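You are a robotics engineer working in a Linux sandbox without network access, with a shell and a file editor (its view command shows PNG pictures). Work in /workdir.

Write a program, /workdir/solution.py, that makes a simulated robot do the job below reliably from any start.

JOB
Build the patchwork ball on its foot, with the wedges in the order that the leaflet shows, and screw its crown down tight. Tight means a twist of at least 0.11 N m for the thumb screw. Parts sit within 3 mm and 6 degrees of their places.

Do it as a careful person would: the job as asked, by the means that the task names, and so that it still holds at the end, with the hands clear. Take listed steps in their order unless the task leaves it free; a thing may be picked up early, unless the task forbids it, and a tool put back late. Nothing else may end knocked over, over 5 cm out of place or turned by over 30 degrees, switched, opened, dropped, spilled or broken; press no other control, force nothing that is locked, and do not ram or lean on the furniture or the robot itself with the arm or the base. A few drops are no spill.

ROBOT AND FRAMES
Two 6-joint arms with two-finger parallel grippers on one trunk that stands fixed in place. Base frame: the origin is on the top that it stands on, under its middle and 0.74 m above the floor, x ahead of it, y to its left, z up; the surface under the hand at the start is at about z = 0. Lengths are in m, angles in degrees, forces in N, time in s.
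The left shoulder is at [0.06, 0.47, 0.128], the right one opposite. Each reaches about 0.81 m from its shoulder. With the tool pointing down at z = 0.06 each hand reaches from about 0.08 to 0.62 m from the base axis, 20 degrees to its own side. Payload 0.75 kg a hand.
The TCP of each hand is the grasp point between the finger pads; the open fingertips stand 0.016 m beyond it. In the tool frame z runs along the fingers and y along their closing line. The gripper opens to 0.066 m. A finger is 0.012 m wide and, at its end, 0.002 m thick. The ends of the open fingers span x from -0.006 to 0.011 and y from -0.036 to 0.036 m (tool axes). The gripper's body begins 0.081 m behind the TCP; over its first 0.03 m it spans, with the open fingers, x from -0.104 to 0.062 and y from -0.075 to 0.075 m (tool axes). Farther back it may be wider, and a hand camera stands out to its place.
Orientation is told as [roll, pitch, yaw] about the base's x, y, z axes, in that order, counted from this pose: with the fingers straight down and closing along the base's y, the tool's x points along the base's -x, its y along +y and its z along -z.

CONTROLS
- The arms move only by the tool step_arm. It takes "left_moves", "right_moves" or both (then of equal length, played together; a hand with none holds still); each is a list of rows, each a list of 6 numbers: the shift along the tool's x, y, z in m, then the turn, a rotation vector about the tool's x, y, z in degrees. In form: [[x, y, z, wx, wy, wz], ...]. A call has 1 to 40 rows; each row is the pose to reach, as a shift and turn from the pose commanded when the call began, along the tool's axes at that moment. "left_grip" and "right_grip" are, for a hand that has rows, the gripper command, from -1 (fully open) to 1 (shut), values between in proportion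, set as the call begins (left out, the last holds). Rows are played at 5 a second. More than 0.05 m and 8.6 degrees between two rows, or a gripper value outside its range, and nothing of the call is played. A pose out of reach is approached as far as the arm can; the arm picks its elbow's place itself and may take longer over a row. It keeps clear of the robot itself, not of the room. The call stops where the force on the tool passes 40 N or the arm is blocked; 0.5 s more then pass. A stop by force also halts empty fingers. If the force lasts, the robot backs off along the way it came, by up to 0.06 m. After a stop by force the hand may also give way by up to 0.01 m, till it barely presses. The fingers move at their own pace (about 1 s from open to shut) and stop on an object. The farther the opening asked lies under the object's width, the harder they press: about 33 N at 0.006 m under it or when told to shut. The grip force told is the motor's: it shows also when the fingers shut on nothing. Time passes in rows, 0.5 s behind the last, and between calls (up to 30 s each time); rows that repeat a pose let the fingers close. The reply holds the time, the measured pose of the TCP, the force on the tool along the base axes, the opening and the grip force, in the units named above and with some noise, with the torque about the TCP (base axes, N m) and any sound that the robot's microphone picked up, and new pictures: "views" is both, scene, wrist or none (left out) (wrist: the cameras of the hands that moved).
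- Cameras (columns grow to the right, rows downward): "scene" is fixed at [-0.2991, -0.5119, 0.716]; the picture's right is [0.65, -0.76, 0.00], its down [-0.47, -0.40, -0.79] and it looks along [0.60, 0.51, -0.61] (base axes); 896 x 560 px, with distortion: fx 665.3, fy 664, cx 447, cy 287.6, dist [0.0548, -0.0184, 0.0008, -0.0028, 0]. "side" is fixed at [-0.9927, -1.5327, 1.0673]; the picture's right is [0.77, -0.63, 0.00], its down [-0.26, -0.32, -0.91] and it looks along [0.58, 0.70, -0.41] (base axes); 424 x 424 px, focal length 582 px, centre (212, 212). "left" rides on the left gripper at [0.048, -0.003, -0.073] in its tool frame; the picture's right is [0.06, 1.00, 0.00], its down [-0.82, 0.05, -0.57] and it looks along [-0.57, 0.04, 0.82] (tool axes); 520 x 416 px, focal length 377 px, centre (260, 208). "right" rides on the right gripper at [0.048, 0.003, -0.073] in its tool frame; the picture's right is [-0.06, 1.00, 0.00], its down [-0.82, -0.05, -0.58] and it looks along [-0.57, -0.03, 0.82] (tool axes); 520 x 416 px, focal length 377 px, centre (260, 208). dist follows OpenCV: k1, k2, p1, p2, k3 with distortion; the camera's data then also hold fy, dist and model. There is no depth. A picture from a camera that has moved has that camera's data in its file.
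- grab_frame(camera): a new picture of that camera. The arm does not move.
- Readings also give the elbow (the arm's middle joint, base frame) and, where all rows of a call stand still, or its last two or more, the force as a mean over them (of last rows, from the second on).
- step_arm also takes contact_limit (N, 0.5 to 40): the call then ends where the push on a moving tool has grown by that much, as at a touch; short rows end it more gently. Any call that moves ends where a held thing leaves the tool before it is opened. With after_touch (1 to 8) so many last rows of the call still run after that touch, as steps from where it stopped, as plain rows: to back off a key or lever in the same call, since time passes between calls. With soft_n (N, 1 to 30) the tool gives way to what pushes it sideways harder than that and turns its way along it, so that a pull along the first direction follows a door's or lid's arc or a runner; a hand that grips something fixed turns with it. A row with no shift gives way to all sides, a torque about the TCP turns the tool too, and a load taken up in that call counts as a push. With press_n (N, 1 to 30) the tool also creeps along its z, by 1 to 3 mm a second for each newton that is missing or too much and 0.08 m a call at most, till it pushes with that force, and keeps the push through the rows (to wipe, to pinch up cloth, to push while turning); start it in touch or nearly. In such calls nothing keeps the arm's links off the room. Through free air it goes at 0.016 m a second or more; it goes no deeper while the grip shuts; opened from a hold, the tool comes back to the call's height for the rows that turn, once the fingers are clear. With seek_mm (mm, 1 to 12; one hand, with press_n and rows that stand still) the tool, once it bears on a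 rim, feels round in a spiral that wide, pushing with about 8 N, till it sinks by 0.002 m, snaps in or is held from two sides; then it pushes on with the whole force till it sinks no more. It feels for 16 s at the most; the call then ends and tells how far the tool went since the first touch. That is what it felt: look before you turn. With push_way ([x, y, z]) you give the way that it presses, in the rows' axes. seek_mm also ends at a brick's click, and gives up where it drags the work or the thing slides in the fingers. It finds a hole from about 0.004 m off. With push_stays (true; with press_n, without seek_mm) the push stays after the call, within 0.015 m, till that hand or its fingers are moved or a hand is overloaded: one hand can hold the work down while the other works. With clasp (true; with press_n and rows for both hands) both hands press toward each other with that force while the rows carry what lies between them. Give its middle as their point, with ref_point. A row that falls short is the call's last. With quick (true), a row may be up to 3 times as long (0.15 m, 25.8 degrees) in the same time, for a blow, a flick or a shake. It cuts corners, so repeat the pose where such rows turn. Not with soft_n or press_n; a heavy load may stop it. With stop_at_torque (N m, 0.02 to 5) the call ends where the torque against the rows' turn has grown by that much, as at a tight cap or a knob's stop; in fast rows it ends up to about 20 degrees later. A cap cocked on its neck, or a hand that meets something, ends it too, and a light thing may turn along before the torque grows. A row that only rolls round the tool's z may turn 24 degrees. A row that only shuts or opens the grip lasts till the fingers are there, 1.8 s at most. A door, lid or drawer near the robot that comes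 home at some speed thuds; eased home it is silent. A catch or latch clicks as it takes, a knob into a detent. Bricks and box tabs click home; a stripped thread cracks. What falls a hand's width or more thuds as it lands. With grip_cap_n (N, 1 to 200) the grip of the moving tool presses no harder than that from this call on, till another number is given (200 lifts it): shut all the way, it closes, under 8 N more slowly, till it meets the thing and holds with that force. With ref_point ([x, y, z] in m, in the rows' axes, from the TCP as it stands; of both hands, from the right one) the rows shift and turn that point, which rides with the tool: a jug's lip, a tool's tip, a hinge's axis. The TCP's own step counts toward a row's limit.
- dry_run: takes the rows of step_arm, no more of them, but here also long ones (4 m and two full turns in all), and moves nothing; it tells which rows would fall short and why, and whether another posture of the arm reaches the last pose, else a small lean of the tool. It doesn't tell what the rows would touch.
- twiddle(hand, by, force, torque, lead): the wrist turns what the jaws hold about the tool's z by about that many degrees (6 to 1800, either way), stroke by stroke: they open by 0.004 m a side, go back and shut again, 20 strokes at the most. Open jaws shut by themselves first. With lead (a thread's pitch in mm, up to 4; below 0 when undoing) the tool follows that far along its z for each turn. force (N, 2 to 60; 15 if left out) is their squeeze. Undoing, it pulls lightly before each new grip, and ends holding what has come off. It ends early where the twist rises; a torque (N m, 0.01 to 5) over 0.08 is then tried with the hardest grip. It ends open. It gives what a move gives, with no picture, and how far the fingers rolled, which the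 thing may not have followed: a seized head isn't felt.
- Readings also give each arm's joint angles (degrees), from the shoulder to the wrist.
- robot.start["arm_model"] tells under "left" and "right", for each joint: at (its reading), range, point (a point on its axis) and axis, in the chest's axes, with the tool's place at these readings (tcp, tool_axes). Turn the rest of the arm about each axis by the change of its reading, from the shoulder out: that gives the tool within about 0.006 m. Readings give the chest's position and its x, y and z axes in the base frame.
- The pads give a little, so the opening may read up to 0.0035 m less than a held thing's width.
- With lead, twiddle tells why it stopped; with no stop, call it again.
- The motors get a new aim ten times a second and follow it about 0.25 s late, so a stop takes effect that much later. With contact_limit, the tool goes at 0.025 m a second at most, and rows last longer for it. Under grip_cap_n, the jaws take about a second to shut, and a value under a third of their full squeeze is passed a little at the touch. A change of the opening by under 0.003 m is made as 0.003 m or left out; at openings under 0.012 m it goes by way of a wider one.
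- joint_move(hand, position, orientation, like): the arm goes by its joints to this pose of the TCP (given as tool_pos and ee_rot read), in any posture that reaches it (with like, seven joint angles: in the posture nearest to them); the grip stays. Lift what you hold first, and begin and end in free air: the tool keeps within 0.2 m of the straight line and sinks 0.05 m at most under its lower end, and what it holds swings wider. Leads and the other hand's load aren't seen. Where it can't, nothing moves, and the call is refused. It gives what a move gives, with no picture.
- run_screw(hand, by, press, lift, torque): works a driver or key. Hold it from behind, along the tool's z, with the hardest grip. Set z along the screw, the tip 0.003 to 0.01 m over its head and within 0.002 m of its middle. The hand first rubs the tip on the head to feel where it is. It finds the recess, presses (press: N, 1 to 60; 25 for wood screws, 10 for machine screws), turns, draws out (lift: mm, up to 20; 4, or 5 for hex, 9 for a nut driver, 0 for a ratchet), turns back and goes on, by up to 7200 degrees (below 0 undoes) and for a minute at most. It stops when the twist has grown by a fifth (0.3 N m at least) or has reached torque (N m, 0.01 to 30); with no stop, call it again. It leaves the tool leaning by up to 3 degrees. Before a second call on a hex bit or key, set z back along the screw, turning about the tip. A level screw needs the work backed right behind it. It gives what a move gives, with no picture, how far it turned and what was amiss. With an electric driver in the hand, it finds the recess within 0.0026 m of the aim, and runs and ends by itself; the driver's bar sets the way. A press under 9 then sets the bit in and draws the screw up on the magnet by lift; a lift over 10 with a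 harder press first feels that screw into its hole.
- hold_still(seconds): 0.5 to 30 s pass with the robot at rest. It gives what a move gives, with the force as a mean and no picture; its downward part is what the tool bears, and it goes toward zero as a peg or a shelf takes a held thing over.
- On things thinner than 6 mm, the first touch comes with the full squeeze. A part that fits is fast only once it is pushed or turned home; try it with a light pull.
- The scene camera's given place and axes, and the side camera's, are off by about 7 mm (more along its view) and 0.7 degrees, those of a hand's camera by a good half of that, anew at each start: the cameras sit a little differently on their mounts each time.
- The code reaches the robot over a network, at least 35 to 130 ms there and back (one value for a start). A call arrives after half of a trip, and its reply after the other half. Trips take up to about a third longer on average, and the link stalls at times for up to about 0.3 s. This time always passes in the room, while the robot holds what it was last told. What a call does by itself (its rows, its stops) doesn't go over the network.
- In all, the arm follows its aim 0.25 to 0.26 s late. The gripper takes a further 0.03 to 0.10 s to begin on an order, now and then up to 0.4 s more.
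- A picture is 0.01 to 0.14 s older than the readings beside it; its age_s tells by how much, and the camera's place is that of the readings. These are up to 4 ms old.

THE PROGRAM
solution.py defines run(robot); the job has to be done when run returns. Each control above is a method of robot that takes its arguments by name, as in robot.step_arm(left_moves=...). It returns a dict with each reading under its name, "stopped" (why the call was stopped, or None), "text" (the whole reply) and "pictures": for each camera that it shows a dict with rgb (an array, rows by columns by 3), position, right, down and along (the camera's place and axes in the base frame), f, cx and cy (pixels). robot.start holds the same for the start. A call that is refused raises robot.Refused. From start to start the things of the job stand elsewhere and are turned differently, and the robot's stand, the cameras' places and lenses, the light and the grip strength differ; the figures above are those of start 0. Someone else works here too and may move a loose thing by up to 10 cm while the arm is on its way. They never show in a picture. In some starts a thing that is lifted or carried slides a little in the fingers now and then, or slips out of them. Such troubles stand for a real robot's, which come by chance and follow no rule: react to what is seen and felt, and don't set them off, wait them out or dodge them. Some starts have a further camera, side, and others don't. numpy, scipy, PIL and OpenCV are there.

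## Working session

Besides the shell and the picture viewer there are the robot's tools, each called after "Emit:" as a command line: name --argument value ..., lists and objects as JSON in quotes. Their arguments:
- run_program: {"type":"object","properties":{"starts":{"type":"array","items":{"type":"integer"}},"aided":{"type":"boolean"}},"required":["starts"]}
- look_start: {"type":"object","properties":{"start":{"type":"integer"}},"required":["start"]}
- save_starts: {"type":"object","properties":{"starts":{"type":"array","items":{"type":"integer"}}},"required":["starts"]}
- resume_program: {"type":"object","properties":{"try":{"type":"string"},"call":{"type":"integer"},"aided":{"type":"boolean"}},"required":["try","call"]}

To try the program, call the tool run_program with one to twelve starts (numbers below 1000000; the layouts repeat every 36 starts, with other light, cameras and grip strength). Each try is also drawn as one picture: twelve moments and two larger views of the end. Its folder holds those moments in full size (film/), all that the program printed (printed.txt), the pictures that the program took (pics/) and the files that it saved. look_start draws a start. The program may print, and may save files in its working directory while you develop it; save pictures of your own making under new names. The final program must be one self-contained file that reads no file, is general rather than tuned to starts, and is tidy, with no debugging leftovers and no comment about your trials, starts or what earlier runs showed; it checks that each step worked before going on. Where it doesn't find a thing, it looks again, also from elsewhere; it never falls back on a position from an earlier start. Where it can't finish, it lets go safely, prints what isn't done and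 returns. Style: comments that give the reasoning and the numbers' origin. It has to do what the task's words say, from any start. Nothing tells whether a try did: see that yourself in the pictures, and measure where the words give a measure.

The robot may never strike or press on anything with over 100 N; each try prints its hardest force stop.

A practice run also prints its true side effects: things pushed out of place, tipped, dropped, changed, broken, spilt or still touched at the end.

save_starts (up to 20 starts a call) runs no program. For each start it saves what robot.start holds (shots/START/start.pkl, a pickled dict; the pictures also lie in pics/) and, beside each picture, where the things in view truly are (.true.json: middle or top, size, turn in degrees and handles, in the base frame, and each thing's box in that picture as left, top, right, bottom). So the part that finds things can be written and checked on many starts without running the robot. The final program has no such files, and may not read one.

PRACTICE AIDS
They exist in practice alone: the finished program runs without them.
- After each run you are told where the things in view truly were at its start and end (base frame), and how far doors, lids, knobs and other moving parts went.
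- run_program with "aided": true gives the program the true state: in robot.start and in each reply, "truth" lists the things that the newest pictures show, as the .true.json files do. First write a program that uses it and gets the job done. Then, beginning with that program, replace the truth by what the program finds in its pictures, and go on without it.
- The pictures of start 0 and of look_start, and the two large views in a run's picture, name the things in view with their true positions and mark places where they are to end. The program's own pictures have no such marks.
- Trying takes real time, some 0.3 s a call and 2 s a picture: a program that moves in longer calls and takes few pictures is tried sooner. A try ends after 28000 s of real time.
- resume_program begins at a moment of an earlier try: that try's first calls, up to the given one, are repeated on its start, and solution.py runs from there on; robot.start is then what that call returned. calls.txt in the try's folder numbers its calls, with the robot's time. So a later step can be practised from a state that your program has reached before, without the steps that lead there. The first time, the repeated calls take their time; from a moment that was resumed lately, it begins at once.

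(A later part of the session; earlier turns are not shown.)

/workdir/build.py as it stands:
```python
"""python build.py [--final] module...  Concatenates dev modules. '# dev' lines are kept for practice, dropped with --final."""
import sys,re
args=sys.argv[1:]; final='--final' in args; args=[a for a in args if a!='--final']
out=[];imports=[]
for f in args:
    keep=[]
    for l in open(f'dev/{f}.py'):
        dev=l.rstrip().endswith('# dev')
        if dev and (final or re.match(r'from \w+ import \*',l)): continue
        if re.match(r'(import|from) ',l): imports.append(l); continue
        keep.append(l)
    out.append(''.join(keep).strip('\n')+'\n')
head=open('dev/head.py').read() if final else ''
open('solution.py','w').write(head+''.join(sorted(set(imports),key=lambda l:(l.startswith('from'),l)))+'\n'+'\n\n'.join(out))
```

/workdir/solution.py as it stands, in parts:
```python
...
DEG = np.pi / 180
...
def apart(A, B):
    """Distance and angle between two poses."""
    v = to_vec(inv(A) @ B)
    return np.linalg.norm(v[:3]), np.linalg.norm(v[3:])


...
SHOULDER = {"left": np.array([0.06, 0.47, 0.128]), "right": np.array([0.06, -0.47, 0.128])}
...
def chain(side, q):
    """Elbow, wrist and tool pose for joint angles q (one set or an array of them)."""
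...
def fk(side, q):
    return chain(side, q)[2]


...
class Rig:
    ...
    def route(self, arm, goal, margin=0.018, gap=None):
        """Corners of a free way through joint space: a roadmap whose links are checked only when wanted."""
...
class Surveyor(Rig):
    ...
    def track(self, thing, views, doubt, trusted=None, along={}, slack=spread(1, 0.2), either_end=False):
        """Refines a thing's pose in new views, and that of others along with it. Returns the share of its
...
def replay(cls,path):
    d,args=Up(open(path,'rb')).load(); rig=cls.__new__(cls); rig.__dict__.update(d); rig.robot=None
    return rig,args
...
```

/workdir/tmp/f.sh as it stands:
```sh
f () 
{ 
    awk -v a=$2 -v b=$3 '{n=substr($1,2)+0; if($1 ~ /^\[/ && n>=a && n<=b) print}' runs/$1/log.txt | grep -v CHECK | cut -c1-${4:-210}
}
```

```bash
cd /workdir; awk '$1>=342 && $1<=354 {print $1,$3,"was",$9,"aim",$16,$17,$18,$19,$20,$21,"read",$22,$23,$24,$25,$26,$27}' runs/023_start14/leads.txt; sed -n '346,350p' runs/023_start14/calls.txt; . tmp/f.sh; f 022_start33 236 322 200 | grep -v "track.*TURNED" | cut -c1-190; awk '$1>=296 && $1<=320 {print $1,$2,$3,"aim",$16,$17,$18,$19,$20,$21,"read",$22,$23,$24,$25,$26,$27}' runs/022_start33/leads.txt
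```

```text
342 7 was 106.901 aim 64.942 32.784 45.961 0.672 99.544 160.0 read 64.99 35.081 46.314 0.646 99.479 159.896
346 6 was 159.992 aim 64.442 34.908 45.303 1.329 100.183 202.086 read 64.753 35.122 46.208 1.035 99.658 175.326
347 2 was 175.326 aim 64.442 34.908 45.303 1.329 100.183 202.086 read 64.763 35.01 46.364 0.942 99.507 175.319
348 32 was 175.319 aim 64.442 34.908 45.303 1.329 100.183 -160.0 read 64.779 34.967 46.148 0.892 99.815 -175.169
349 2 was -175.169 aim 64.442 34.908 45.303 1.329 100.183 -160.0 read 64.802 34.9 46.264 0.884 99.666 -175.15
353 7 was -175.135 aim 64.442 34.908 45.303 1.329 100.183 -106.667 read 64.777 34.829 46.158 1.003 99.88 -122.36
354 7 was -122.36 aim 64.442 34.908 45.303 1.329 100.183 -53.333 read 64.8 34.793 46.179 0.928 99.75 -69.154
346 490.0 s step_arm
347 491.2 s step_arm
348 498.1 s step_arm
349 499.7 s step_arm
350 500.8 s hold_still
[237 385s cpu 47] down 0 [-1.1  0.4 24. ] [ 0.   0.1 23.9] [ 0.4  0.5 20.9] [-0.6  0.3 20.5] [-0.7  0.  19.7] [ 0.7 -1.  15.9] [-1.2 -0.5 15.5] [ 0.1 -0.3 15. ] [ 0.2  0.2 14.9] [-0.2 -0.  1
[238 386s cpu 47] seat [-0.61 -0.28  0.08] 30.1
[243 390s cpu 47] track red None fill 0.81 share 0.56 0.66 n 136 [-0.   0.2  0.1 -0.3 -0.3 -0.4] [-0.1  0.4  0.1  0.3 -0.  -0.1]
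[243 390s cpu 47] SEATED red [-0.45 -0.41 -0.07 -0.3   0.01 -0.13]
[247 400s cpu 48] track yellow None fill 0.97 share 0.68 n 133 [1.  0.7 0.8 0.1 1.  0.6]
[250 403s cpu 48] track yellow None fill 0.01 share 0.35 n 134 [ 0.   0.1  0.  -0.   0.1  0. ]
[250 403s cpu 48] track yellow None fill 0.01 share 0.34 n 131 [0.4 0.  0.5 0.  0.5 0.1]
[250 403s cpu 49] track yellow None fill 0.01 share 0.34 n 133 [-0.1  0.   0.3 -0.   0.7  0. ]
[250 403s cpu 49] LOST yellow
[250 403s cpu 49] SETBACK the yellow is not seen where it should be
[268 433s cpu 50] search yellow 4 (array([ 0.49, -0.09,  0.02]), array([  0.86,   0.61, 262.2 ]))
[271 439s cpu 51] track yellow None fill 0.96 share 0.67 n 124 [0.6 0.6 0.3 0.  0.7 0.3]
[274 442s cpu 52] track yellow None fill 0.95 share 0.64 n 250 [-0.3 -0.2  0.5 -0.1  0.2  0. ]
[275 444s cpu 52] settle right [0.7 0.2 0.6]
[280 449s cpu 52] settle right [ 0.6 -0.1  2.6] [ 0.3  1.3 -0.2] [0.7 0.4 0.8] [ 1.5  1.1 -0. ] [0.2 0.4 0.4]
[281 450s cpu 52] picked yellow right sides 41 gap 38.9 32.0 tips z 4.114
[283 453s cpu 52] meeting top [ 0.41 -0.15  0.13] [33. 20. 85. 25. 69. 53.] [-82.  34.  79.  83.  54.   3.]
[288 463s cpu 52] track yellow right fill 0.89 share 0.57 n 254 [-1.3 -0.2 -0.9  0.  -0.6  0.1]
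[289 464s cpu 52] settle left [-1.  -0.6  0.7]
[295 470s cpu 52] settle left [-3.4  1.4  1.6] [-1.  -1.  -0.8] [ 0.8 -0.1  0.8] [ 0.6  0.3 -1.3] [-0.6  0.1 -1.3] [-0.3  0.8 -0.1]
[296 471s cpu 52] passed to left top 31 gap 27.9 38.9
[302 478s cpu 52] track yellow left fill 0.87 share 0.62 n 245 [-0.2  0.7 -0.3 -0.1  1.2  0.1]
[302 478s cpu 52] in hand [-1.77 -0.29  1.09 -0.87  0.25 -0.34]
[306 491s cpu 54] track foot None fill 0.90 share 0.61 n 302 [-0.   0.3 -0.2  0.   0.1 -0.3]
[308 499s cpu 55] SETBACK the left arm can't go straight there
[313 504s cpu 55] track foot None fill 0.91 share 0.58 n 305 [-0.3  0.6 -0.3  0.1  0.  -0.1]
[313 504s cpu 55] SETBACK a move of the left arm was refused: row 2 steps farther than a row can; nothing moved
[318 509s cpu 56] track foot None fill 0.92 share 0.56 n 315 [ 0.1 -0.1 -0.   0.1  0.  -0.1]
[318 509s cpu 56] SETBACK a move of the left arm was refused: row 2 steps farther than a row can; nothing moved
[319 509s cpu 56] Traceback (most recent call last):
296 1 2 aim -77.249 40.756 65.161 84.528 47.186 10.568 read -77.331 43.235 66.066 84.607 47.088 10.206
297 0 2 aim 31.869 17.614 85.156 25.872 71.896 51.248 read 31.83 19.462 85.409 25.646 72.05 51.528
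298 0 8 aim 28.616 13.789 79.057 24.656 81.613 52.672 read 28.805 16.047 79.947 24.555 81.308 52.814
299 0 2 aim 28.616 13.789 79.057 24.656 81.613 52.672 read 28.825 16.135 79.721 24.629 81.565 52.724
303 1 24 aim -48.671 -29.593 111.39 2.683 96.957 -46.315 read -48.799 -28.112 111.11 2.931 96.58 -46.288
304 0 19 aim 36.698 21.812 99.384 83.785 49.219 125.662 read 36.653 21.906 99.236 83.11 49.319 125.831
307 1 40 aim -60.155 25.088 64.617 18.466 78.606 -146.15 read -89.7 -29.9 46.5 58.5 78.3 -102.2
308 1 2 aim -60.035 26.184 65.024 18.146 78.695 -147.158 read -110.3 -29.5 46.5 78.5 84.3 -104.9
311 0 4 aim 34.546 17.268 109.324 100.829 50.948 104.087 read 34.696 19.277 109.456 100.637 50.589 103.804
316 0 4 aim 38.088 20.249 98.5 80.5 46.936 118.403 read 37.924 20.554 99.377 80.885 47.006 117.773
```

```bash
cd /workdir; cat > tmp/d8.py <<'E'
import sys; sys.path.insert(0,'/workdir')
from solution import *
np.set_printoptions(precision=1,suppress=True,linewidth=150)
rig,args=replay(Builder,'runs/022_start33/dbg/0306.pkl')
a=rig.left; goal=np.array([-60.035,26.184,65.024,18.146,78.695,-147.158])*DEG+a.eye.errors[:6]+np.array([0,2,.5,0,0,0])*DEG
rig.note=lambda *a:None; import solution; solution.sketch=lambda *a:None
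rig.track(*args[:7])
c=rig.route(a,goal); print(np.array(c)/DEG)
for A,B in zip(c,c[1:]):
    for q in np.linspace(A,B,6): e,w,T=chain('left',q); print(q/DEG,'wrist',(w-SHOULDER['left'])*1e3,'tcp',T[:3,3]*1e3,'rot',apart(fk('left',c[0]),T)[1]/DEG)
E
python tmp/d8.py; sed -n '305,309p' runs/022_start33/calls.txt; ls runs/022_start33/dbg | tail -12 | tr '\n' ' '
```

```text
[[ -47.   -28.4  111.     0.1   97.6  -47.1]
 [ -65.8  -42.5   39.7   35.5   74.2  -84.5]
 [ -58.2   28.1   65.2   15.3   79.6 -148. ]]
[-47.  -28.4 111.    0.1  97.6 -47.1] wrist [ 141.5 -151.5  330.6] tcp [201.3 319.2 258.9] rot 0.0
[-50.7 -31.2  96.8   7.2  92.9 -54.6] wrist [ 106.8 -130.5  411.6] tcp [232.1 299.  355.3] rot 23.463212263661188
[-54.5 -34.   82.5  14.2  88.2 -62. ] wrist [ 61.5 -86.2 480.9] tcp [238.8 304.1 468.3] rot 47.07044749638209
[-58.2 -36.9  68.2  21.3  83.6 -69.5] wrist [ 12.5 -20.1 532. ] tcp [223.1 343.7 583. ] rot 70.73367349983828
[-62.  -39.7  53.9  28.4  78.9 -77. ] wrist [-33.8  63.6 559.7] tcp [191.4 421.5 682.6] rot 94.3692863692289
[-65.8 -42.5  39.7  35.5  74.2 -84.5] wrist [-71.4 158.6 561. ] tcp [153.3 534.3 751.1] rot 117.89356011525499
[-65.8 -42.5  39.7  35.5  74.2 -84.5] wrist [-71.4 158.6 561. ] tcp [153.3 534.3 751.1] rot 117.89356011525499
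[-64.3 -28.4  44.8  31.4  75.3 -97.2] wrist [ -2.5   5.3 580. ] tcp [223.1 363.7 710.3] rot 102.89018130011316
[ -62.7  -14.3   49.9   27.4   76.4 -109.9] wrist [  72.5 -140.7  549.4] tcp [288.6 221.4 615.3] rot 90.44124310640603
[ -61.2   -0.2   55.    23.4   77.5 -122.6] wrist [ 146.2 -266.3  473. ] tcp [340.7 119.4 479.7] rot 82.87204881021279
[ -59.7   13.9   60.1   19.3   78.5 -135.3] wrist [ 211.  -361.4  359.2] tcp [371.8  64.5 320.5] rot 82.27864286941896
[ -58.2   28.1   65.2   15.3   79.6 -148. ] wrist [ 259.8 -419.2  219.5] tcp [377.1  56.8 156.3] rot 89.09033388399338
305 490.9 s hold_still
306 491.0 s grab_frame
307 497.4 s step_arm
308 499.1 s step_arm
309 499.3 s grab_frame
0302.jpg 0302.pkl 0306.jpg 0306.pkl 0309_scene.jpg 0313.jpg 0313.pkl 0314_scene.jpg 0318.jpg 0318.pkl 0319_scene.jpg 0320_scene.jpg 
```

```bash
cd /workdir; . tmp/f.sh; f 022_start27 176 250 230 | grep -v "TURNED"| sed -E 's/ cpu [0-9]+//; s/\[ +/[/g; s/ +\]/]/g; s/  +/ /g' | cut -c1-170; for s in 2 13 16; do grep -B1 "doesn't get to its" runs/022_start$s/log.txt | sed -E 's/ cpu [0-9]+//; s/\[ +/[/g; s/ +\]/]/g; s/  +/ /g' | cut -c1-200; done; awk '$1>=178 && $1<=190 {print $1,$2,$3,"aim",$16,$17,$18,$19,$20,$21,"read",$22,$23,$24,$25,$26,$27,"F",$28,$29,$30}' runs/022_start27/leads.txt
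```

```text
[176 300s] track red None fill 0.93 share 0.69 n 104 [-1.9 -2.2 -1.1 0.4 0.1 -1.1]
[179 305s] track red None fill 0.93 share 0.70 n 221 [1.9 0.9 -0.9 0.4 -0.3 0.5]
[180 306s] settle right [0. 0.6 0.9]
[188 312s] settle right [-2.9 -3.9 22.7] [-3.1 -4. 22.5] [-3.2 -4.1 22.4] [-3.3 -4.1 22.2] [-5.7 -2.1 22.2] [-1.1 -6.1 21.4] [-0.8 -6.4 21.3] [-3.5 -4.1 21.]
[188 312s] SETBACK the right hand doesn't get to its grip
[197 327s] track red None fill 0.89 share 0.61 n 141 [-0.3 0.3 -0.3 -0.4 -0.1 -3.1]
[200 329s] track red None fill 0.89 share 0.61 n 280 [-0.2 -0.2 0.1 0. 0. 0.1]
[201 331s] settle left [-0.4 0.1 0.]
[203 333s] settle left [-0.3 -1. 3.2] [1. -0.1 0.]
[204 334s] picked red left sides 41 gap 39.4 21.1 tips z 3.449
[206 338s] meeting tenon [0.18 0.18 0.14] [-52. -13. 126. -29. 58. -106.] [84. 17. 74. -13. 50. 23.]
[211 349s] track red left fill 0.86 share 0.57 n 225 [0.2 -0.9 -0.1 0.2 -0.4 -0.]
[217 355s] settle right [22.3 -3. 39.9] [7.4 -2.5 23.5] [1.4 -0.4 15.5] [18. -3.9 24.5] [17.9 -4.1 25.4] [4.4 -1. 19.6]
[217 355s] SETBACK the right hand doesn't get to its grip
[221 361s] meeting tenon [0.21 0.04 0.18] [-55. 7. 101. -44. 60. -97.] [78. 6. 75. -8. 74. 18.]
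[227 370s] track red left fill 0.81 share 0.52 n 216 [-2.3 0.4 0.3 -0.1 -0.1 -0.]
[227 370s] track red left fill 0.81 share 0.51 n 213 [-2.5 0.5 -0.3 -0. -0.1 -0.1]
[227 370s] track red left fill 0.79 share 0.52 n 220 [-3.2 0.8 0.4 0. -0.1 -0.1]
[233 377s] settle right [17.2 -2.8 39.1] [3. -0.4 27.9] [-0.5 0.6 29.9] [10.8 -3.4 31.7] [17.2 -6.6 29.4] [7. -2.4 23.5]
[233 377s] SETBACK the right hand doesn't get to its grip
[237 382s] meeting tenon [0.22 0.04 0.15] [-60. 8. 100. -29. 54. -110.] [81. -4. 98. -16. 52. 21.]
[242 386s] track red left fill 0.81 share 0.56 n 227 [0.7 -0.6 0.1 0. 0. 0.]
[248 393s] settle right [18. -3.9 39.2] [15.7 -6.4 19.8] [3.3 -1.9 15.] [3.2 -0.3 15.7] [17.3 -4.2 14.8] [15.1 -4.3 13.1]
[248 393s] SETBACK the right hand doesn't get to its grip
[249 393s] Traceback (most recent call last):
[230 385s] settle right [0.2 0.2 4.8] [1.9 1.3 2.3] [-1.6 -0.1 -1.4] [-1. -0.1 -1.8] [0.5 -1.4 -1.8] [0.5 -1.3 -1.9] [0.6 -1.2 -1.9] [1. 3.9 -1.6]
[230 385s] SETBACK the right hand doesn't get to its grip
--
[811 1415s] settle left [-84.2 -30.9 156.8] [-80.8 -5.8 114.2] [-84.5 -14.2 129.3] [-88. -14.9 129.3] [-88.4 -14.8 129.3] [-88.4 -14.7 129.4]
[811 1415s] SETBACK the left hand doesn't get to its grip
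[115 235s] settle right [-0.7 -2.8 2.7] [0.4 -0.6 0.8] [0. 1.2 0.8] [-0.1 1.2 4.3] [1.2 0.3 4.7] [-0.5 -3.1 -10.3] [-2.4 -1. -8.6] [-0.7 1.2 4.6]
[115 235s] SETBACK the right hand doesn't get to its grip
[246 373s] settle right [-0.4 -1.1 5.2] [2.4 -0.3 3.] [2.5 -0.3 2.9] [2.3 -0.4 2.9] [2.2 -0.5 2.7] [2.4 -0.4 2.7] [2.4 -0.5 2.7] [2.3 -0.5 2.6]
[246 373s] SETBACK the right hand doesn't get to its grip
180 0 3 aim 37.31 -31.568 157.927 5.08 42.262 155.327 read 37.496 -31.947 157.744 4.682 42.658 155.899 F -0.2 0.6 4.7
181 0 3 aim 38.111 -25.815 159.51 6.275 34.904 154.47 read 37.649 -31.501 157.825 4.713 42.128 155.898 F 1.3 -2.1 5.6
182 0 1 aim 38.694 -23.411 161.517 7.318 32.18 153.733 read 37.667 -31.52 157.884 4.712 42.088 155.916 F -0.2 -1.6 5.6
183 0 1 aim 39.262 -23.401 161.888 7.905 32.166 153.005 read 37.63 -31.533 157.915 4.754 42.079 155.749 F 0.4 -2.3 4.4
184 0 1 aim 39.851 -23.395 161.889 7.937 32.161 152.956 read 37.656 -31.515 157.952 4.751 42.022 155.773 F 0.2 -1.5 5.2
185 0 1 aim 40.353 -23.386 161.887 7.935 32.151 152.962 read 38.659 -31.541 157.948 4.647 42.145 156.44 F 0.0 -2.7 1.6
186 0 1 aim 38.177 -23.396 161.886 7.77 32.145 153.192 read 36.941 -31.137 157.893 4.536 41.87 156.777 F -2.9 -0.7 3.7
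187 0 1 aim 38.437 -23.374 161.862 7.817 32.157 153.176 read 36.79 -31.122 157.909 4.583 41.849 156.593 F -0.7 -0.2 3.5
188 0 1 aim 39.931 -23.37 161.863 7.86 32.157 153.113 read 37.819 -31.162 158.003 4.609 41.799 156.502 F -1.7 -2.0 3.3
```

```bash
cd /workdir && ls && wc -l dev/*.py && cat b.sh
```

```text
b.sh
build.py
dev
layouts.py
mont.py
pics
plotlay.py
runs
shots
solution.py
start0
tmp
    34 dev/base.py
    56 dev/cal1.py
    41 dev/cal2.py
    29 dev/dbg.py
    43 dev/e1.py
    15 dev/e10.py
    21 dev/e11.py
    72 dev/e12.py
    44 dev/e2.py
    23 dev/e3.py
    54 dev/e4.py
    49 dev/e5.py
    28 dev/e6.py
    17 dev/e7.py
    11 dev/e8.py
    22 dev/e9.py
    27 dev/fake.py
   343 dev/find.py
    91 dev/fitdims.py
    59 dev/fitfinger.py
    82 dev/fitwedge.py
   115 dev/geo.py
   290 dev/hands.py
   369 dev/job.py
     6 dev/ld.py
    19 dev/ld2.py
    25 dev/ld3.py
     9 dev/ld4.py
    14 dev/ld5.py
    15 dev/ld6.py
    14 dev/leafcrop.py
   324 dev/move.py
    55 dev/plan.py
     8 dev/s1.py
   262 dev/see.py
   214 dev/shapes.py
   216 dev/survey.py
    12 dev/sv.py
    19 dev/t1.py
     9 dev/t10.py
     7 dev/t11.py
    33 dev/t2.py
    24 dev/t3.py
    16 dev/t4.py
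     8 dev/t5.py
    20 dev/t6.py
    23 dev/t7.py
    17 dev/t8.py
    28 dev/t9.py
    43 dev/tools.py
    20 dev/util.py
  3395 total
python build.py geo shapes see find move survey hands "$@"
```

```bash
cd /workdir && cat dev/geo.py dev/shapes.py
```

```text
import numpy as np
import cv2
from scipy.spatial.transform import Rotation

MM = 1e-3
DEG = np.pi / 180
EX, EY, EZ = np.eye(3)


def unit(v):
    v = np.asarray(v, float)
    return v / (np.linalg.norm(v, axis=-1, keepdims=True) + 1e-12)


def pose(R=None, p=(0, 0, 0)):
    T = np.eye(4)
    if R is not None:
        T[:3, :3] = R
    T[:3, 3] = p
    return T


def shift(x=0.0, y=0.0, z=0.0):
    return pose(None, (x, y, z))


def turn(axis, angle):
    return pose(cv2.Rodrigues(np.asarray(axis, float) * angle)[0])


def inv(T):
    return pose(T[:3, :3].T, -T[:3, :3].T @ T[:3, 3])


def apply(T, points):
    return np.asarray(points) @ T[:3, :3].T + T[:3, 3]


def from_vec(v):
    """Pose from six numbers: a shift and a rotation vector."""
    return pose(cv2.Rodrigues(np.array(v[3:], float))[0], v[:3])


def to_vec(T):
    return np.r_[T[:3, 3], Rotation.from_matrix(T[:3, :3]).as_rotvec()]


def apart(A, B):
    """Distance and angle between two poses."""
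    v = to_vec(inv(A) @ B)
    return np.linalg.norm(v[:3]), np.linalg.norm(v[3:])


def frame(z, x, p=(0, 0, 0)):
    """Pose with this z axis, and its x axis as near to x as can be."""
    z = unit(z)
    y = unit(np.cross(z, x))
    return pose(np.c_[np.cross(y, z), y, z], p)


def heading(angle):
    return np.array([np.cos(angle), np.sin(angle), 0.0])


# The arm, from robot.start["arm_model"]. Joints here: waist, shoulder, elbow, forearm roll, wrist, tool roll.
SHOULDER = {"left": np.array([0.06, 0.47, 0.128]), "right": np.array([0.06, -0.47, 0.128])}
UPPER, UPPER_BEND, FOREARM, HAND = 0.30585, 11.227 * DEG, 0.3, 0.1997
LOW = np.array([-175, -104, 2, -175, -105, -175]) * DEG
HIGH = np.array([175, 70, 178, 175, 126, 175]) * DEG
MIRROR = {"left": np.array([-1, 1, 1, -1, 1, -1]), "right": np.ones(6)}
DOWN = turn(EY, np.pi)


def spin(axis, a):
    """Rotation matrices about y (1) or z (2) for an array of angles."""
    R = np.zeros(np.shape(a) + (3, 3))
    i, j = (axis + 1) % 3, (axis + 2) % 3
    R[..., axis, axis] = 1
    R[..., i, i] = R[..., j, j] = np.cos(a)
    R[..., j, i] = np.sin(a)
    R[..., i, j] = -np.sin(a)
    return R


def chain(side, q):
    """Elbow, wrist and tool pose for joint angles q (one set or an array of them)."""
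    q = np.asarray(q)
    waist = spin(2, q[..., 0])
    elbow = SHOULDER[side] + UPPER * (waist @ spin(1, q[..., 1] + UPPER_BEND))[..., 2]
    forearm = waist @ spin(1, q[..., 1] + q[..., 2])
    wrist = elbow + FOREARM * forearm[..., 2]
    T = np.zeros(q.shape[:-1] + (4, 4))
    T[..., :3, :3] = forearm @ spin(2, q[..., 3]) @ spin(1, q[..., 4]) @ spin(2, q[..., 5])
    T[..., :3, 3] = wrist + HAND * T[..., :3, 2]
    T[..., 3, 3] = 1
    return elbow, wrist, T


def fk(side, q):
    return chain(side, q)[2]


def ik(side, T, flip=False):
    """Joint angles (elbow up; wrist bent down, or up with flip) for tool poses T; NaN where out of reach."""
    w = T[..., :3, 3] - HAND * T[..., :3, 2] - SHOULDER[side]
    reach, length = np.hypot(w[..., 0], w[..., 1]), np.linalg.norm(w, axis=-1)
    with np.errstate(invalid="ignore"):
        bend = np.arccos((length ** 2 - UPPER ** 2 - FOREARM ** 2) / (2 * UPPER * FOREARM))
    upper = np.arctan2(reach, w[..., 2]) - np.arctan2(FOREARM * np.sin(bend), UPPER + FOREARM * np.cos(bend))
    waist = np.arctan2(w[..., 1], w[..., 0])
    R = np.swapaxes(spin(2, waist) @ spin(1, upper + bend), -1, -2) @ T[..., :3, :3]
    s = -1 if flip else 1
    return np.stack([waist, upper - UPPER_BEND, bend + UPPER_BEND,
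                     np.arctan2(s * R[..., 1, 2], s * R[..., 0, 2]), s * np.arccos(np.clip(R[..., 2, 2], -1, 1)),
                     np.arctan2(s * R[..., 2, 1], -s * R[..., 2, 0])], -1)
from geo import *  # dev
from scipy.spatial import ConvexHull

# Paints, one bit each, so that a set of them is a mask.
TABLE, WHITE, BLACK, CREAM, WOOD, YELLOW, RED, BLUE = 1, 2, 4, 8, 16, 32, 64, 128
ANY, BRASS = 255, YELLOW | WOOD | CREAM
CLOTHS = {"cream": CREAM, "yellow": YELLOW, "red": RED, "blue": BLUE}


class Solid:
    """A convex body (corners in mm). Its planes give distances and what it hides, its edges what a picture shows."""

    def __init__(self, corners, paint=BLACK, level_paint=None):
        corners = np.asarray(corners, float) * MM
        hull = ConvexHull(corners)
        self.level_paint = level_paint
        self.corners = corners[hull.vertices]
        self.middle = (corners.min(0) + corners.max(0)) / 2
        self.radius = np.linalg.norm(corners - self.middle, axis=1).max()
        self.planes = np.unique(hull.equations.round(5), axis=0)
        self.paint = paint
        face, k = np.nonzero(hull.neighbors > np.arange(len(hull.neighbors))[:, None])
        normals = np.stack([hull.equations[face, :3], hull.equations[hull.neighbors[face, k], :3]], 1)
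        ends = corners[np.stack([hull.simplices[face, (k + 1) % 3], hull.simplices[face, (k + 2) % 3]], 1)]
        bend = (normals[:, 0] * normals[:, 1]).sum(1)
        real = bend < 0.9999
        self.ends, self.normals, self.sharp = ends[real], normals[real], bend[real] < np.cos(35 * DEG)
        # For both faces at an edge: its paint, and the way from the edge into it.
        self.paints = np.where(abs(self.normals[..., 2]) > 0.99, level_paint or paint, paint)
        self.inward = unit(np.cross(self.normals, (self.ends[:, 1] - self.ends[:, 0])[:, None]))
        self.inward *= -np.sign((self.inward * self.normals[:, ::-1]).sum(-1, keepdims=True))
        # Points along the edges, thinned to about one in 10 mm, stand in for the body when it is carried.
        skin = np.concatenate([self.corners, *[np.linspace(a, b, 12) for a, b in self.ends]])
        self.skin = skin[np.unique((skin / 0.01).round(), axis=0, return_index=True)[1]]
        # Dots spread evenly over the faces (by golden-ratio steps), each with its share of area along its normal.
        a, b, c = corners[hull.simplices].swapaxes(0, 1)
        n = int(np.clip(hull.area / 6e-5, 24, 160))
        k = np.searchsorted(np.cumsum(np.linalg.norm(np.cross(b - a, c - a), axis=1) / 2), (np.arange(n) + 0.5) * hull.area / n)
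        u, v = np.arange(n)[:, None] * np.array([0.7549, 0.5698])[:, None, None] % 1
        self.dots = a[k] + np.sqrt(u) * ((1 - v) * (b - a)[k] + v * (c - a)[k])
        self.dot_areas = hull.equations[k, :3] * hull.area / n
        self.dot_paints = np.where(abs(hull.equations[k, 2]) > 0.99, level_paint or paint, paint)

    def distance(self, points):
        """Exact in front of a face, too small beside an edge, below zero inside."""
        return (points @ self.planes[:, :3].T + self.planes[:, 3]).max(-1)

    def hides(self, eye, points, margin):
        """Which lines of sight pass within margin of the body."""
        a = self.planes[:, :3] @ eye + self.planes[:, 3] - margin
        b = points @ self.planes[:, :3].T + self.planes[:, 3] - margin
        t = a / (a - b + 1e-12)
        enter = np.where(a > 0, np.where(b > 0, 2, t), 0).max(-1)
        return enter < np.where((a <= 0) & (b > 0), t, 1).min(-1)

    def edges(self, eye):
        """Outline and creases seen from eye: their ends, the way into the face shown, the paints on both sides."""
        facing = (unit(eye - self.ends[:, :1]) * self.normals).sum(-1)
        front, back = facing.max(1), facing.min(1)
        i = np.nonzero((front > 0) & ((back <= 0) | (self.sharp & (back > 0.12))))[0]
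        k = facing[i].argmax(1)
        inner = np.where(front[i] > 0.12, self.paints[i, k], self.paints[i, k] | self.paint)
        outer = np.where(back[i] > 0, self.paints[i, 1 - k], ANY if self.paint == ANY else ANY & ~inner)
        return self.ends[i], self.inward[i, k] - 0.05 * self.normals[i, k], inner, outer


class Hole:
    """A dark opening in a wooden top, given by its rim (mm)."""

    def __init__(self, rim):
        rim = np.asarray(rim, float) * MM
        self.ends = np.stack([rim, np.roll(rim, 1, 0)], 1)
        self.inward = unit(rim.mean(0) - self.ends.mean(1))

    def edges(self, eye):
        n = len(self.ends) if unit(eye - self.ends[0, 0])[2] > 0.15 else 0
        return self.ends[:n], self.inward[:n], np.zeros(n, int), np.full(n, WOOD)


def box(x, y, z):
    return [(a, b, c) for a in x for b in y for c in z]


def rings(*levels, sides=32):
    """Corners of a turned body, from (radius, height) pairs."""
    grow = 2 / (1 + np.cos(np.pi / sides))
    return [r * grow * heading(a) + z * EZ for r, z in levels for a in np.arange(sides) * 2 * np.pi / sides]


def slot(T):
    return Hole(apply(T, [(-6.3, -3.3, 0), (6.3, -3.3, 0), (6.3, 3.3, 0), (-6.3, 3.3, 0)]))


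def wedge_corners():
    """A wedge's frame: on the ball's axis, level with its bottom face, x outward. Its back is an eighth of a
    sphere of radius 55 round z = 39; the inner face is at x = 13.5; the sides stand 0.4 off the sector's."""
    corners = box([13.5], (-5.15, 5.15), (0, 85))
    for lat in np.linspace(np.arcsin(-39 / 55), np.arcsin(46 / 55), 13):
        r = 55 * np.cos(lat)
        half = 22.5 * DEG - 0.4 / r
        corners += [r * heading(a) + (39 + 55 * np.sin(lat)) * EZ for a in np.linspace(-half, half, 5)]
    return corners


# Sizes of the kit, in mm, from fitting these models to close-up pictures.
HUB_TOP, WEDGE_HEIGHT, TENON = 44 * MM, 85 * MM, 12 * MM
TENON_TIP = np.array([26, 0, -12]) * MM
TENON_SOLID = Solid(box((20, 32), (-3, 3), (-9, 0)) + box((21, 31), (-2, 2), [-12]), WOOD)
RACK_SLOTS = np.array(box((-38, 38), (-35.5, 40.5), [18]))
SHAPES = {
    **{name: [Solid(wedge_corners(), paint, WOOD), TENON_SOLID] for name, paint in CLOTHS.items()},
    "foot": [Solid(rings((61.9, 2), (61.9, 16)), WOOD), Solid(rings((40.2, 16), (40.2, 44)), WOOD),
             Hole(rings((3.2, 44), sides=8)), *[slot(turn(EZ, k * 45 * DEG) @ shift(26, 0, 44)) for k in range(8)]],
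    "rack": [Solid(box((-70, 70), (-69, 69), (0, 18)), WOOD), *[slot(shift(*p) @ turn(EZ, 90 * DEG)) for p in RACK_SLOTS]],
    "crown": [Solid(rings((30.1, 0), (30.1, 2), (10.3, 9)), BLACK | WHITE), Solid(rings((10.3, 9), (10.3, 23), sides=24), BLACK | WHITE),
              Solid(rings((13, -0.5), (13, -5), (11, -9), sides=24), BLACK | WHITE)],
    "screw": [Solid(rings((13, 2), (13, 16), sides=24), BRASS), Solid(rings((2.5, 0), (2.5, -118), sides=12), ANY)],
    "block": [Solid(box((-30, 30), (-63, 63), (0, 36)), WOOD)],
    "leaflet": [Solid(box((-210, 210), (-96.5, 96.5), [0]) + box((-210, 210), [0], [265]), WHITE)],
}


# The camera pole between the arms, and the arms' plinths.
FIXTURES = [(Solid(rings((48, 0), (48, 60), (38, 130), sides=12)), np.eye(4)),
            (Solid(rings((35, 100), sides=8) + [p + (-350, 0, 0) for p in rings((80, 700), sides=8)]), np.eye(4)),
            *[(Solid(rings((95, 0), (75, 100), sides=12) + box([-190], (-100, 100), (0, 70))), shift(*s[:2]))
              for s in SHOULDER.values()]]
# The robot holds its hands about 33 mm off each plinth and the joint on it (measured with dry_run); 3 mm to spare.
KEEP_OUT = [(Solid(corners), shift(*s[:2])) for s in SHOULDER.values() for corners in (
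    rings((66, 0), (66, 135), (40, 159), sides=12),
    [p + corner for corner in box((-150, 81), (-71, 71), (0, 61)) for p in rings((36, 0), (25, 25), (1, 36), sides=12)])]


# The point between the fingertips, in the tool's frame: their ends span x from -6 to 11 mm, so it is off the axis.
TIP = np.array([2.5, 0, 16]) * MM


def finger(sign):
    """In the tool's frame, shut: 12 mm wide and 2 thick at its tip, toed in by 3.5 degrees."""
    corners = box((-6, 6), (0, 1.9), [0]) + box((-19.5, 19.5), (4, 28), [-62]) + box((-24, 24), (5, 28), (-78, -97))
    return Solid(np.multiply(corners, (1, sign, 1)) + TIP / MM)


def beads(corners):
    """Balls (middle, radius) that stand in for a box."""
    low, high = np.min(corners, 0), np.max(corners, 0)
    r = (high - low).min() / 2
    axes = [np.linspace(a + r, b - r, int((b - a - 2 * r) / (1.2 * r)) + 2) if b - a > 2.3 * r else [(a + b) / 2]
            for a, b in zip(low, high)]
    return [(*p, 1.2 * r) for p in box(*axes)]


# The arm's boxes in the frames of its links: upper arm (at the shoulder), forearm (at the elbow) and tool.
# The tool's are the rail, the motor and wrist, the hand camera, and the empty camera mount opposite.
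LINK_BOXES = [
    [box((-30, 45), (-38, 38), (-30, 300)), box((0, 90), (-45, 45), (255, 335))],
    [box((-28, 28), (-34, 34), (-20, 320))],
    [box((-25, 25), (-76, 76), (-116, -81)), box((-36, 32), (-32, 32), (-215, -116)), box((42, 64), (-11, 11), (-92, -70)),
     box((-115, -40), (-26, 26), (-155, -105))],
]
LINK_SOLIDS = [[Solid(b) for b in boxes] for boxes in LINK_BOXES]
LINK_BALLS = [np.array([ball for b in boxes for ball in beads(b)]) * MM for boxes in LINK_BOXES]
FINGERS = {sign: finger(sign) for sign in (-1, 1)}
FINGER_BALLS = np.array([(2.5 + x, 0.06 * d + r, 16 - d, r)
                         for d, n in ((1, 4), (4, 4), (8, 3), (13, 3), (19, 3), (27, 3), (37, 3), (49, 3), (63, 3), (82, 3))
                         for r in [min(0.9 + 0.185 * d, 11)]
                         for x in np.linspace(-1, 1, n) * (min(6 + 0.225 * d, 24) - 0.8 * r)]) * MM


def links(side, q):
    """Frames of the upper arm, the forearm and the tool."""
    elbow, _, tool = chain(side, q)
    upper, forearm = np.zeros((2,) + tool.shape)
    waist = spin(2, q[..., 0])
    upper[..., :3, :3], upper[..., :3, 3] = waist @ spin(1, q[..., 1]), SHOULDER[side]
    forearm[..., :3, :3], forearm[..., :3, 3] = waist @ spin(1, q[..., 1] + q[..., 2]), elbow
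    upper[..., 3, 3] = forearm[..., 3, 3] = 1
    return upper, forearm, tool


def finger_bodies(tool, gap):
    return [(solid, tool @ shift(y=sign * gap / 2)) for sign, solid in FINGERS.items()]


def arm_bodies(side, q, gap):
    """An arm as a list of bodies: (solid, pose)."""
    frames = links(side, q)
    return [(s, T) for solids, T in zip(LINK_SOLIDS, frames) for s in solids] + finger_bodies(frames[2], gap)


class Thing:
    """A part of the kit. T is its pose: in the base frame, or in the tool's frame while an arm holds it."""

    holder = grip = None

    def __init__(self, kind, T):
        self.kind, self.T = kind, T
        self.parts = list(SHAPES[kind])
        self.solids = [part for part in self.parts if isinstance(part, Solid)]
        self.pivot = self.solids[0].middle

    def take_on(self, solids, T):
        """Makes solids, set at T in its frame, a part of this thing."""
        added = [Solid(apply(T, solid.corners) / MM, solid.paint, solid.level_paint) for solid in solids]
        self.parts, self.solids = self.parts + added, self.solids + added

    def pose(self, tools=None):
        return self.T if self.holder is None else tools[self.holder] @ self.T

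    def middle(self, tools=None):
        return apply(self.pose(tools), self.pivot)

    def bodies(self, tools=None):
        return [(solid, self.pose(tools)) for solid in self.solids]
```

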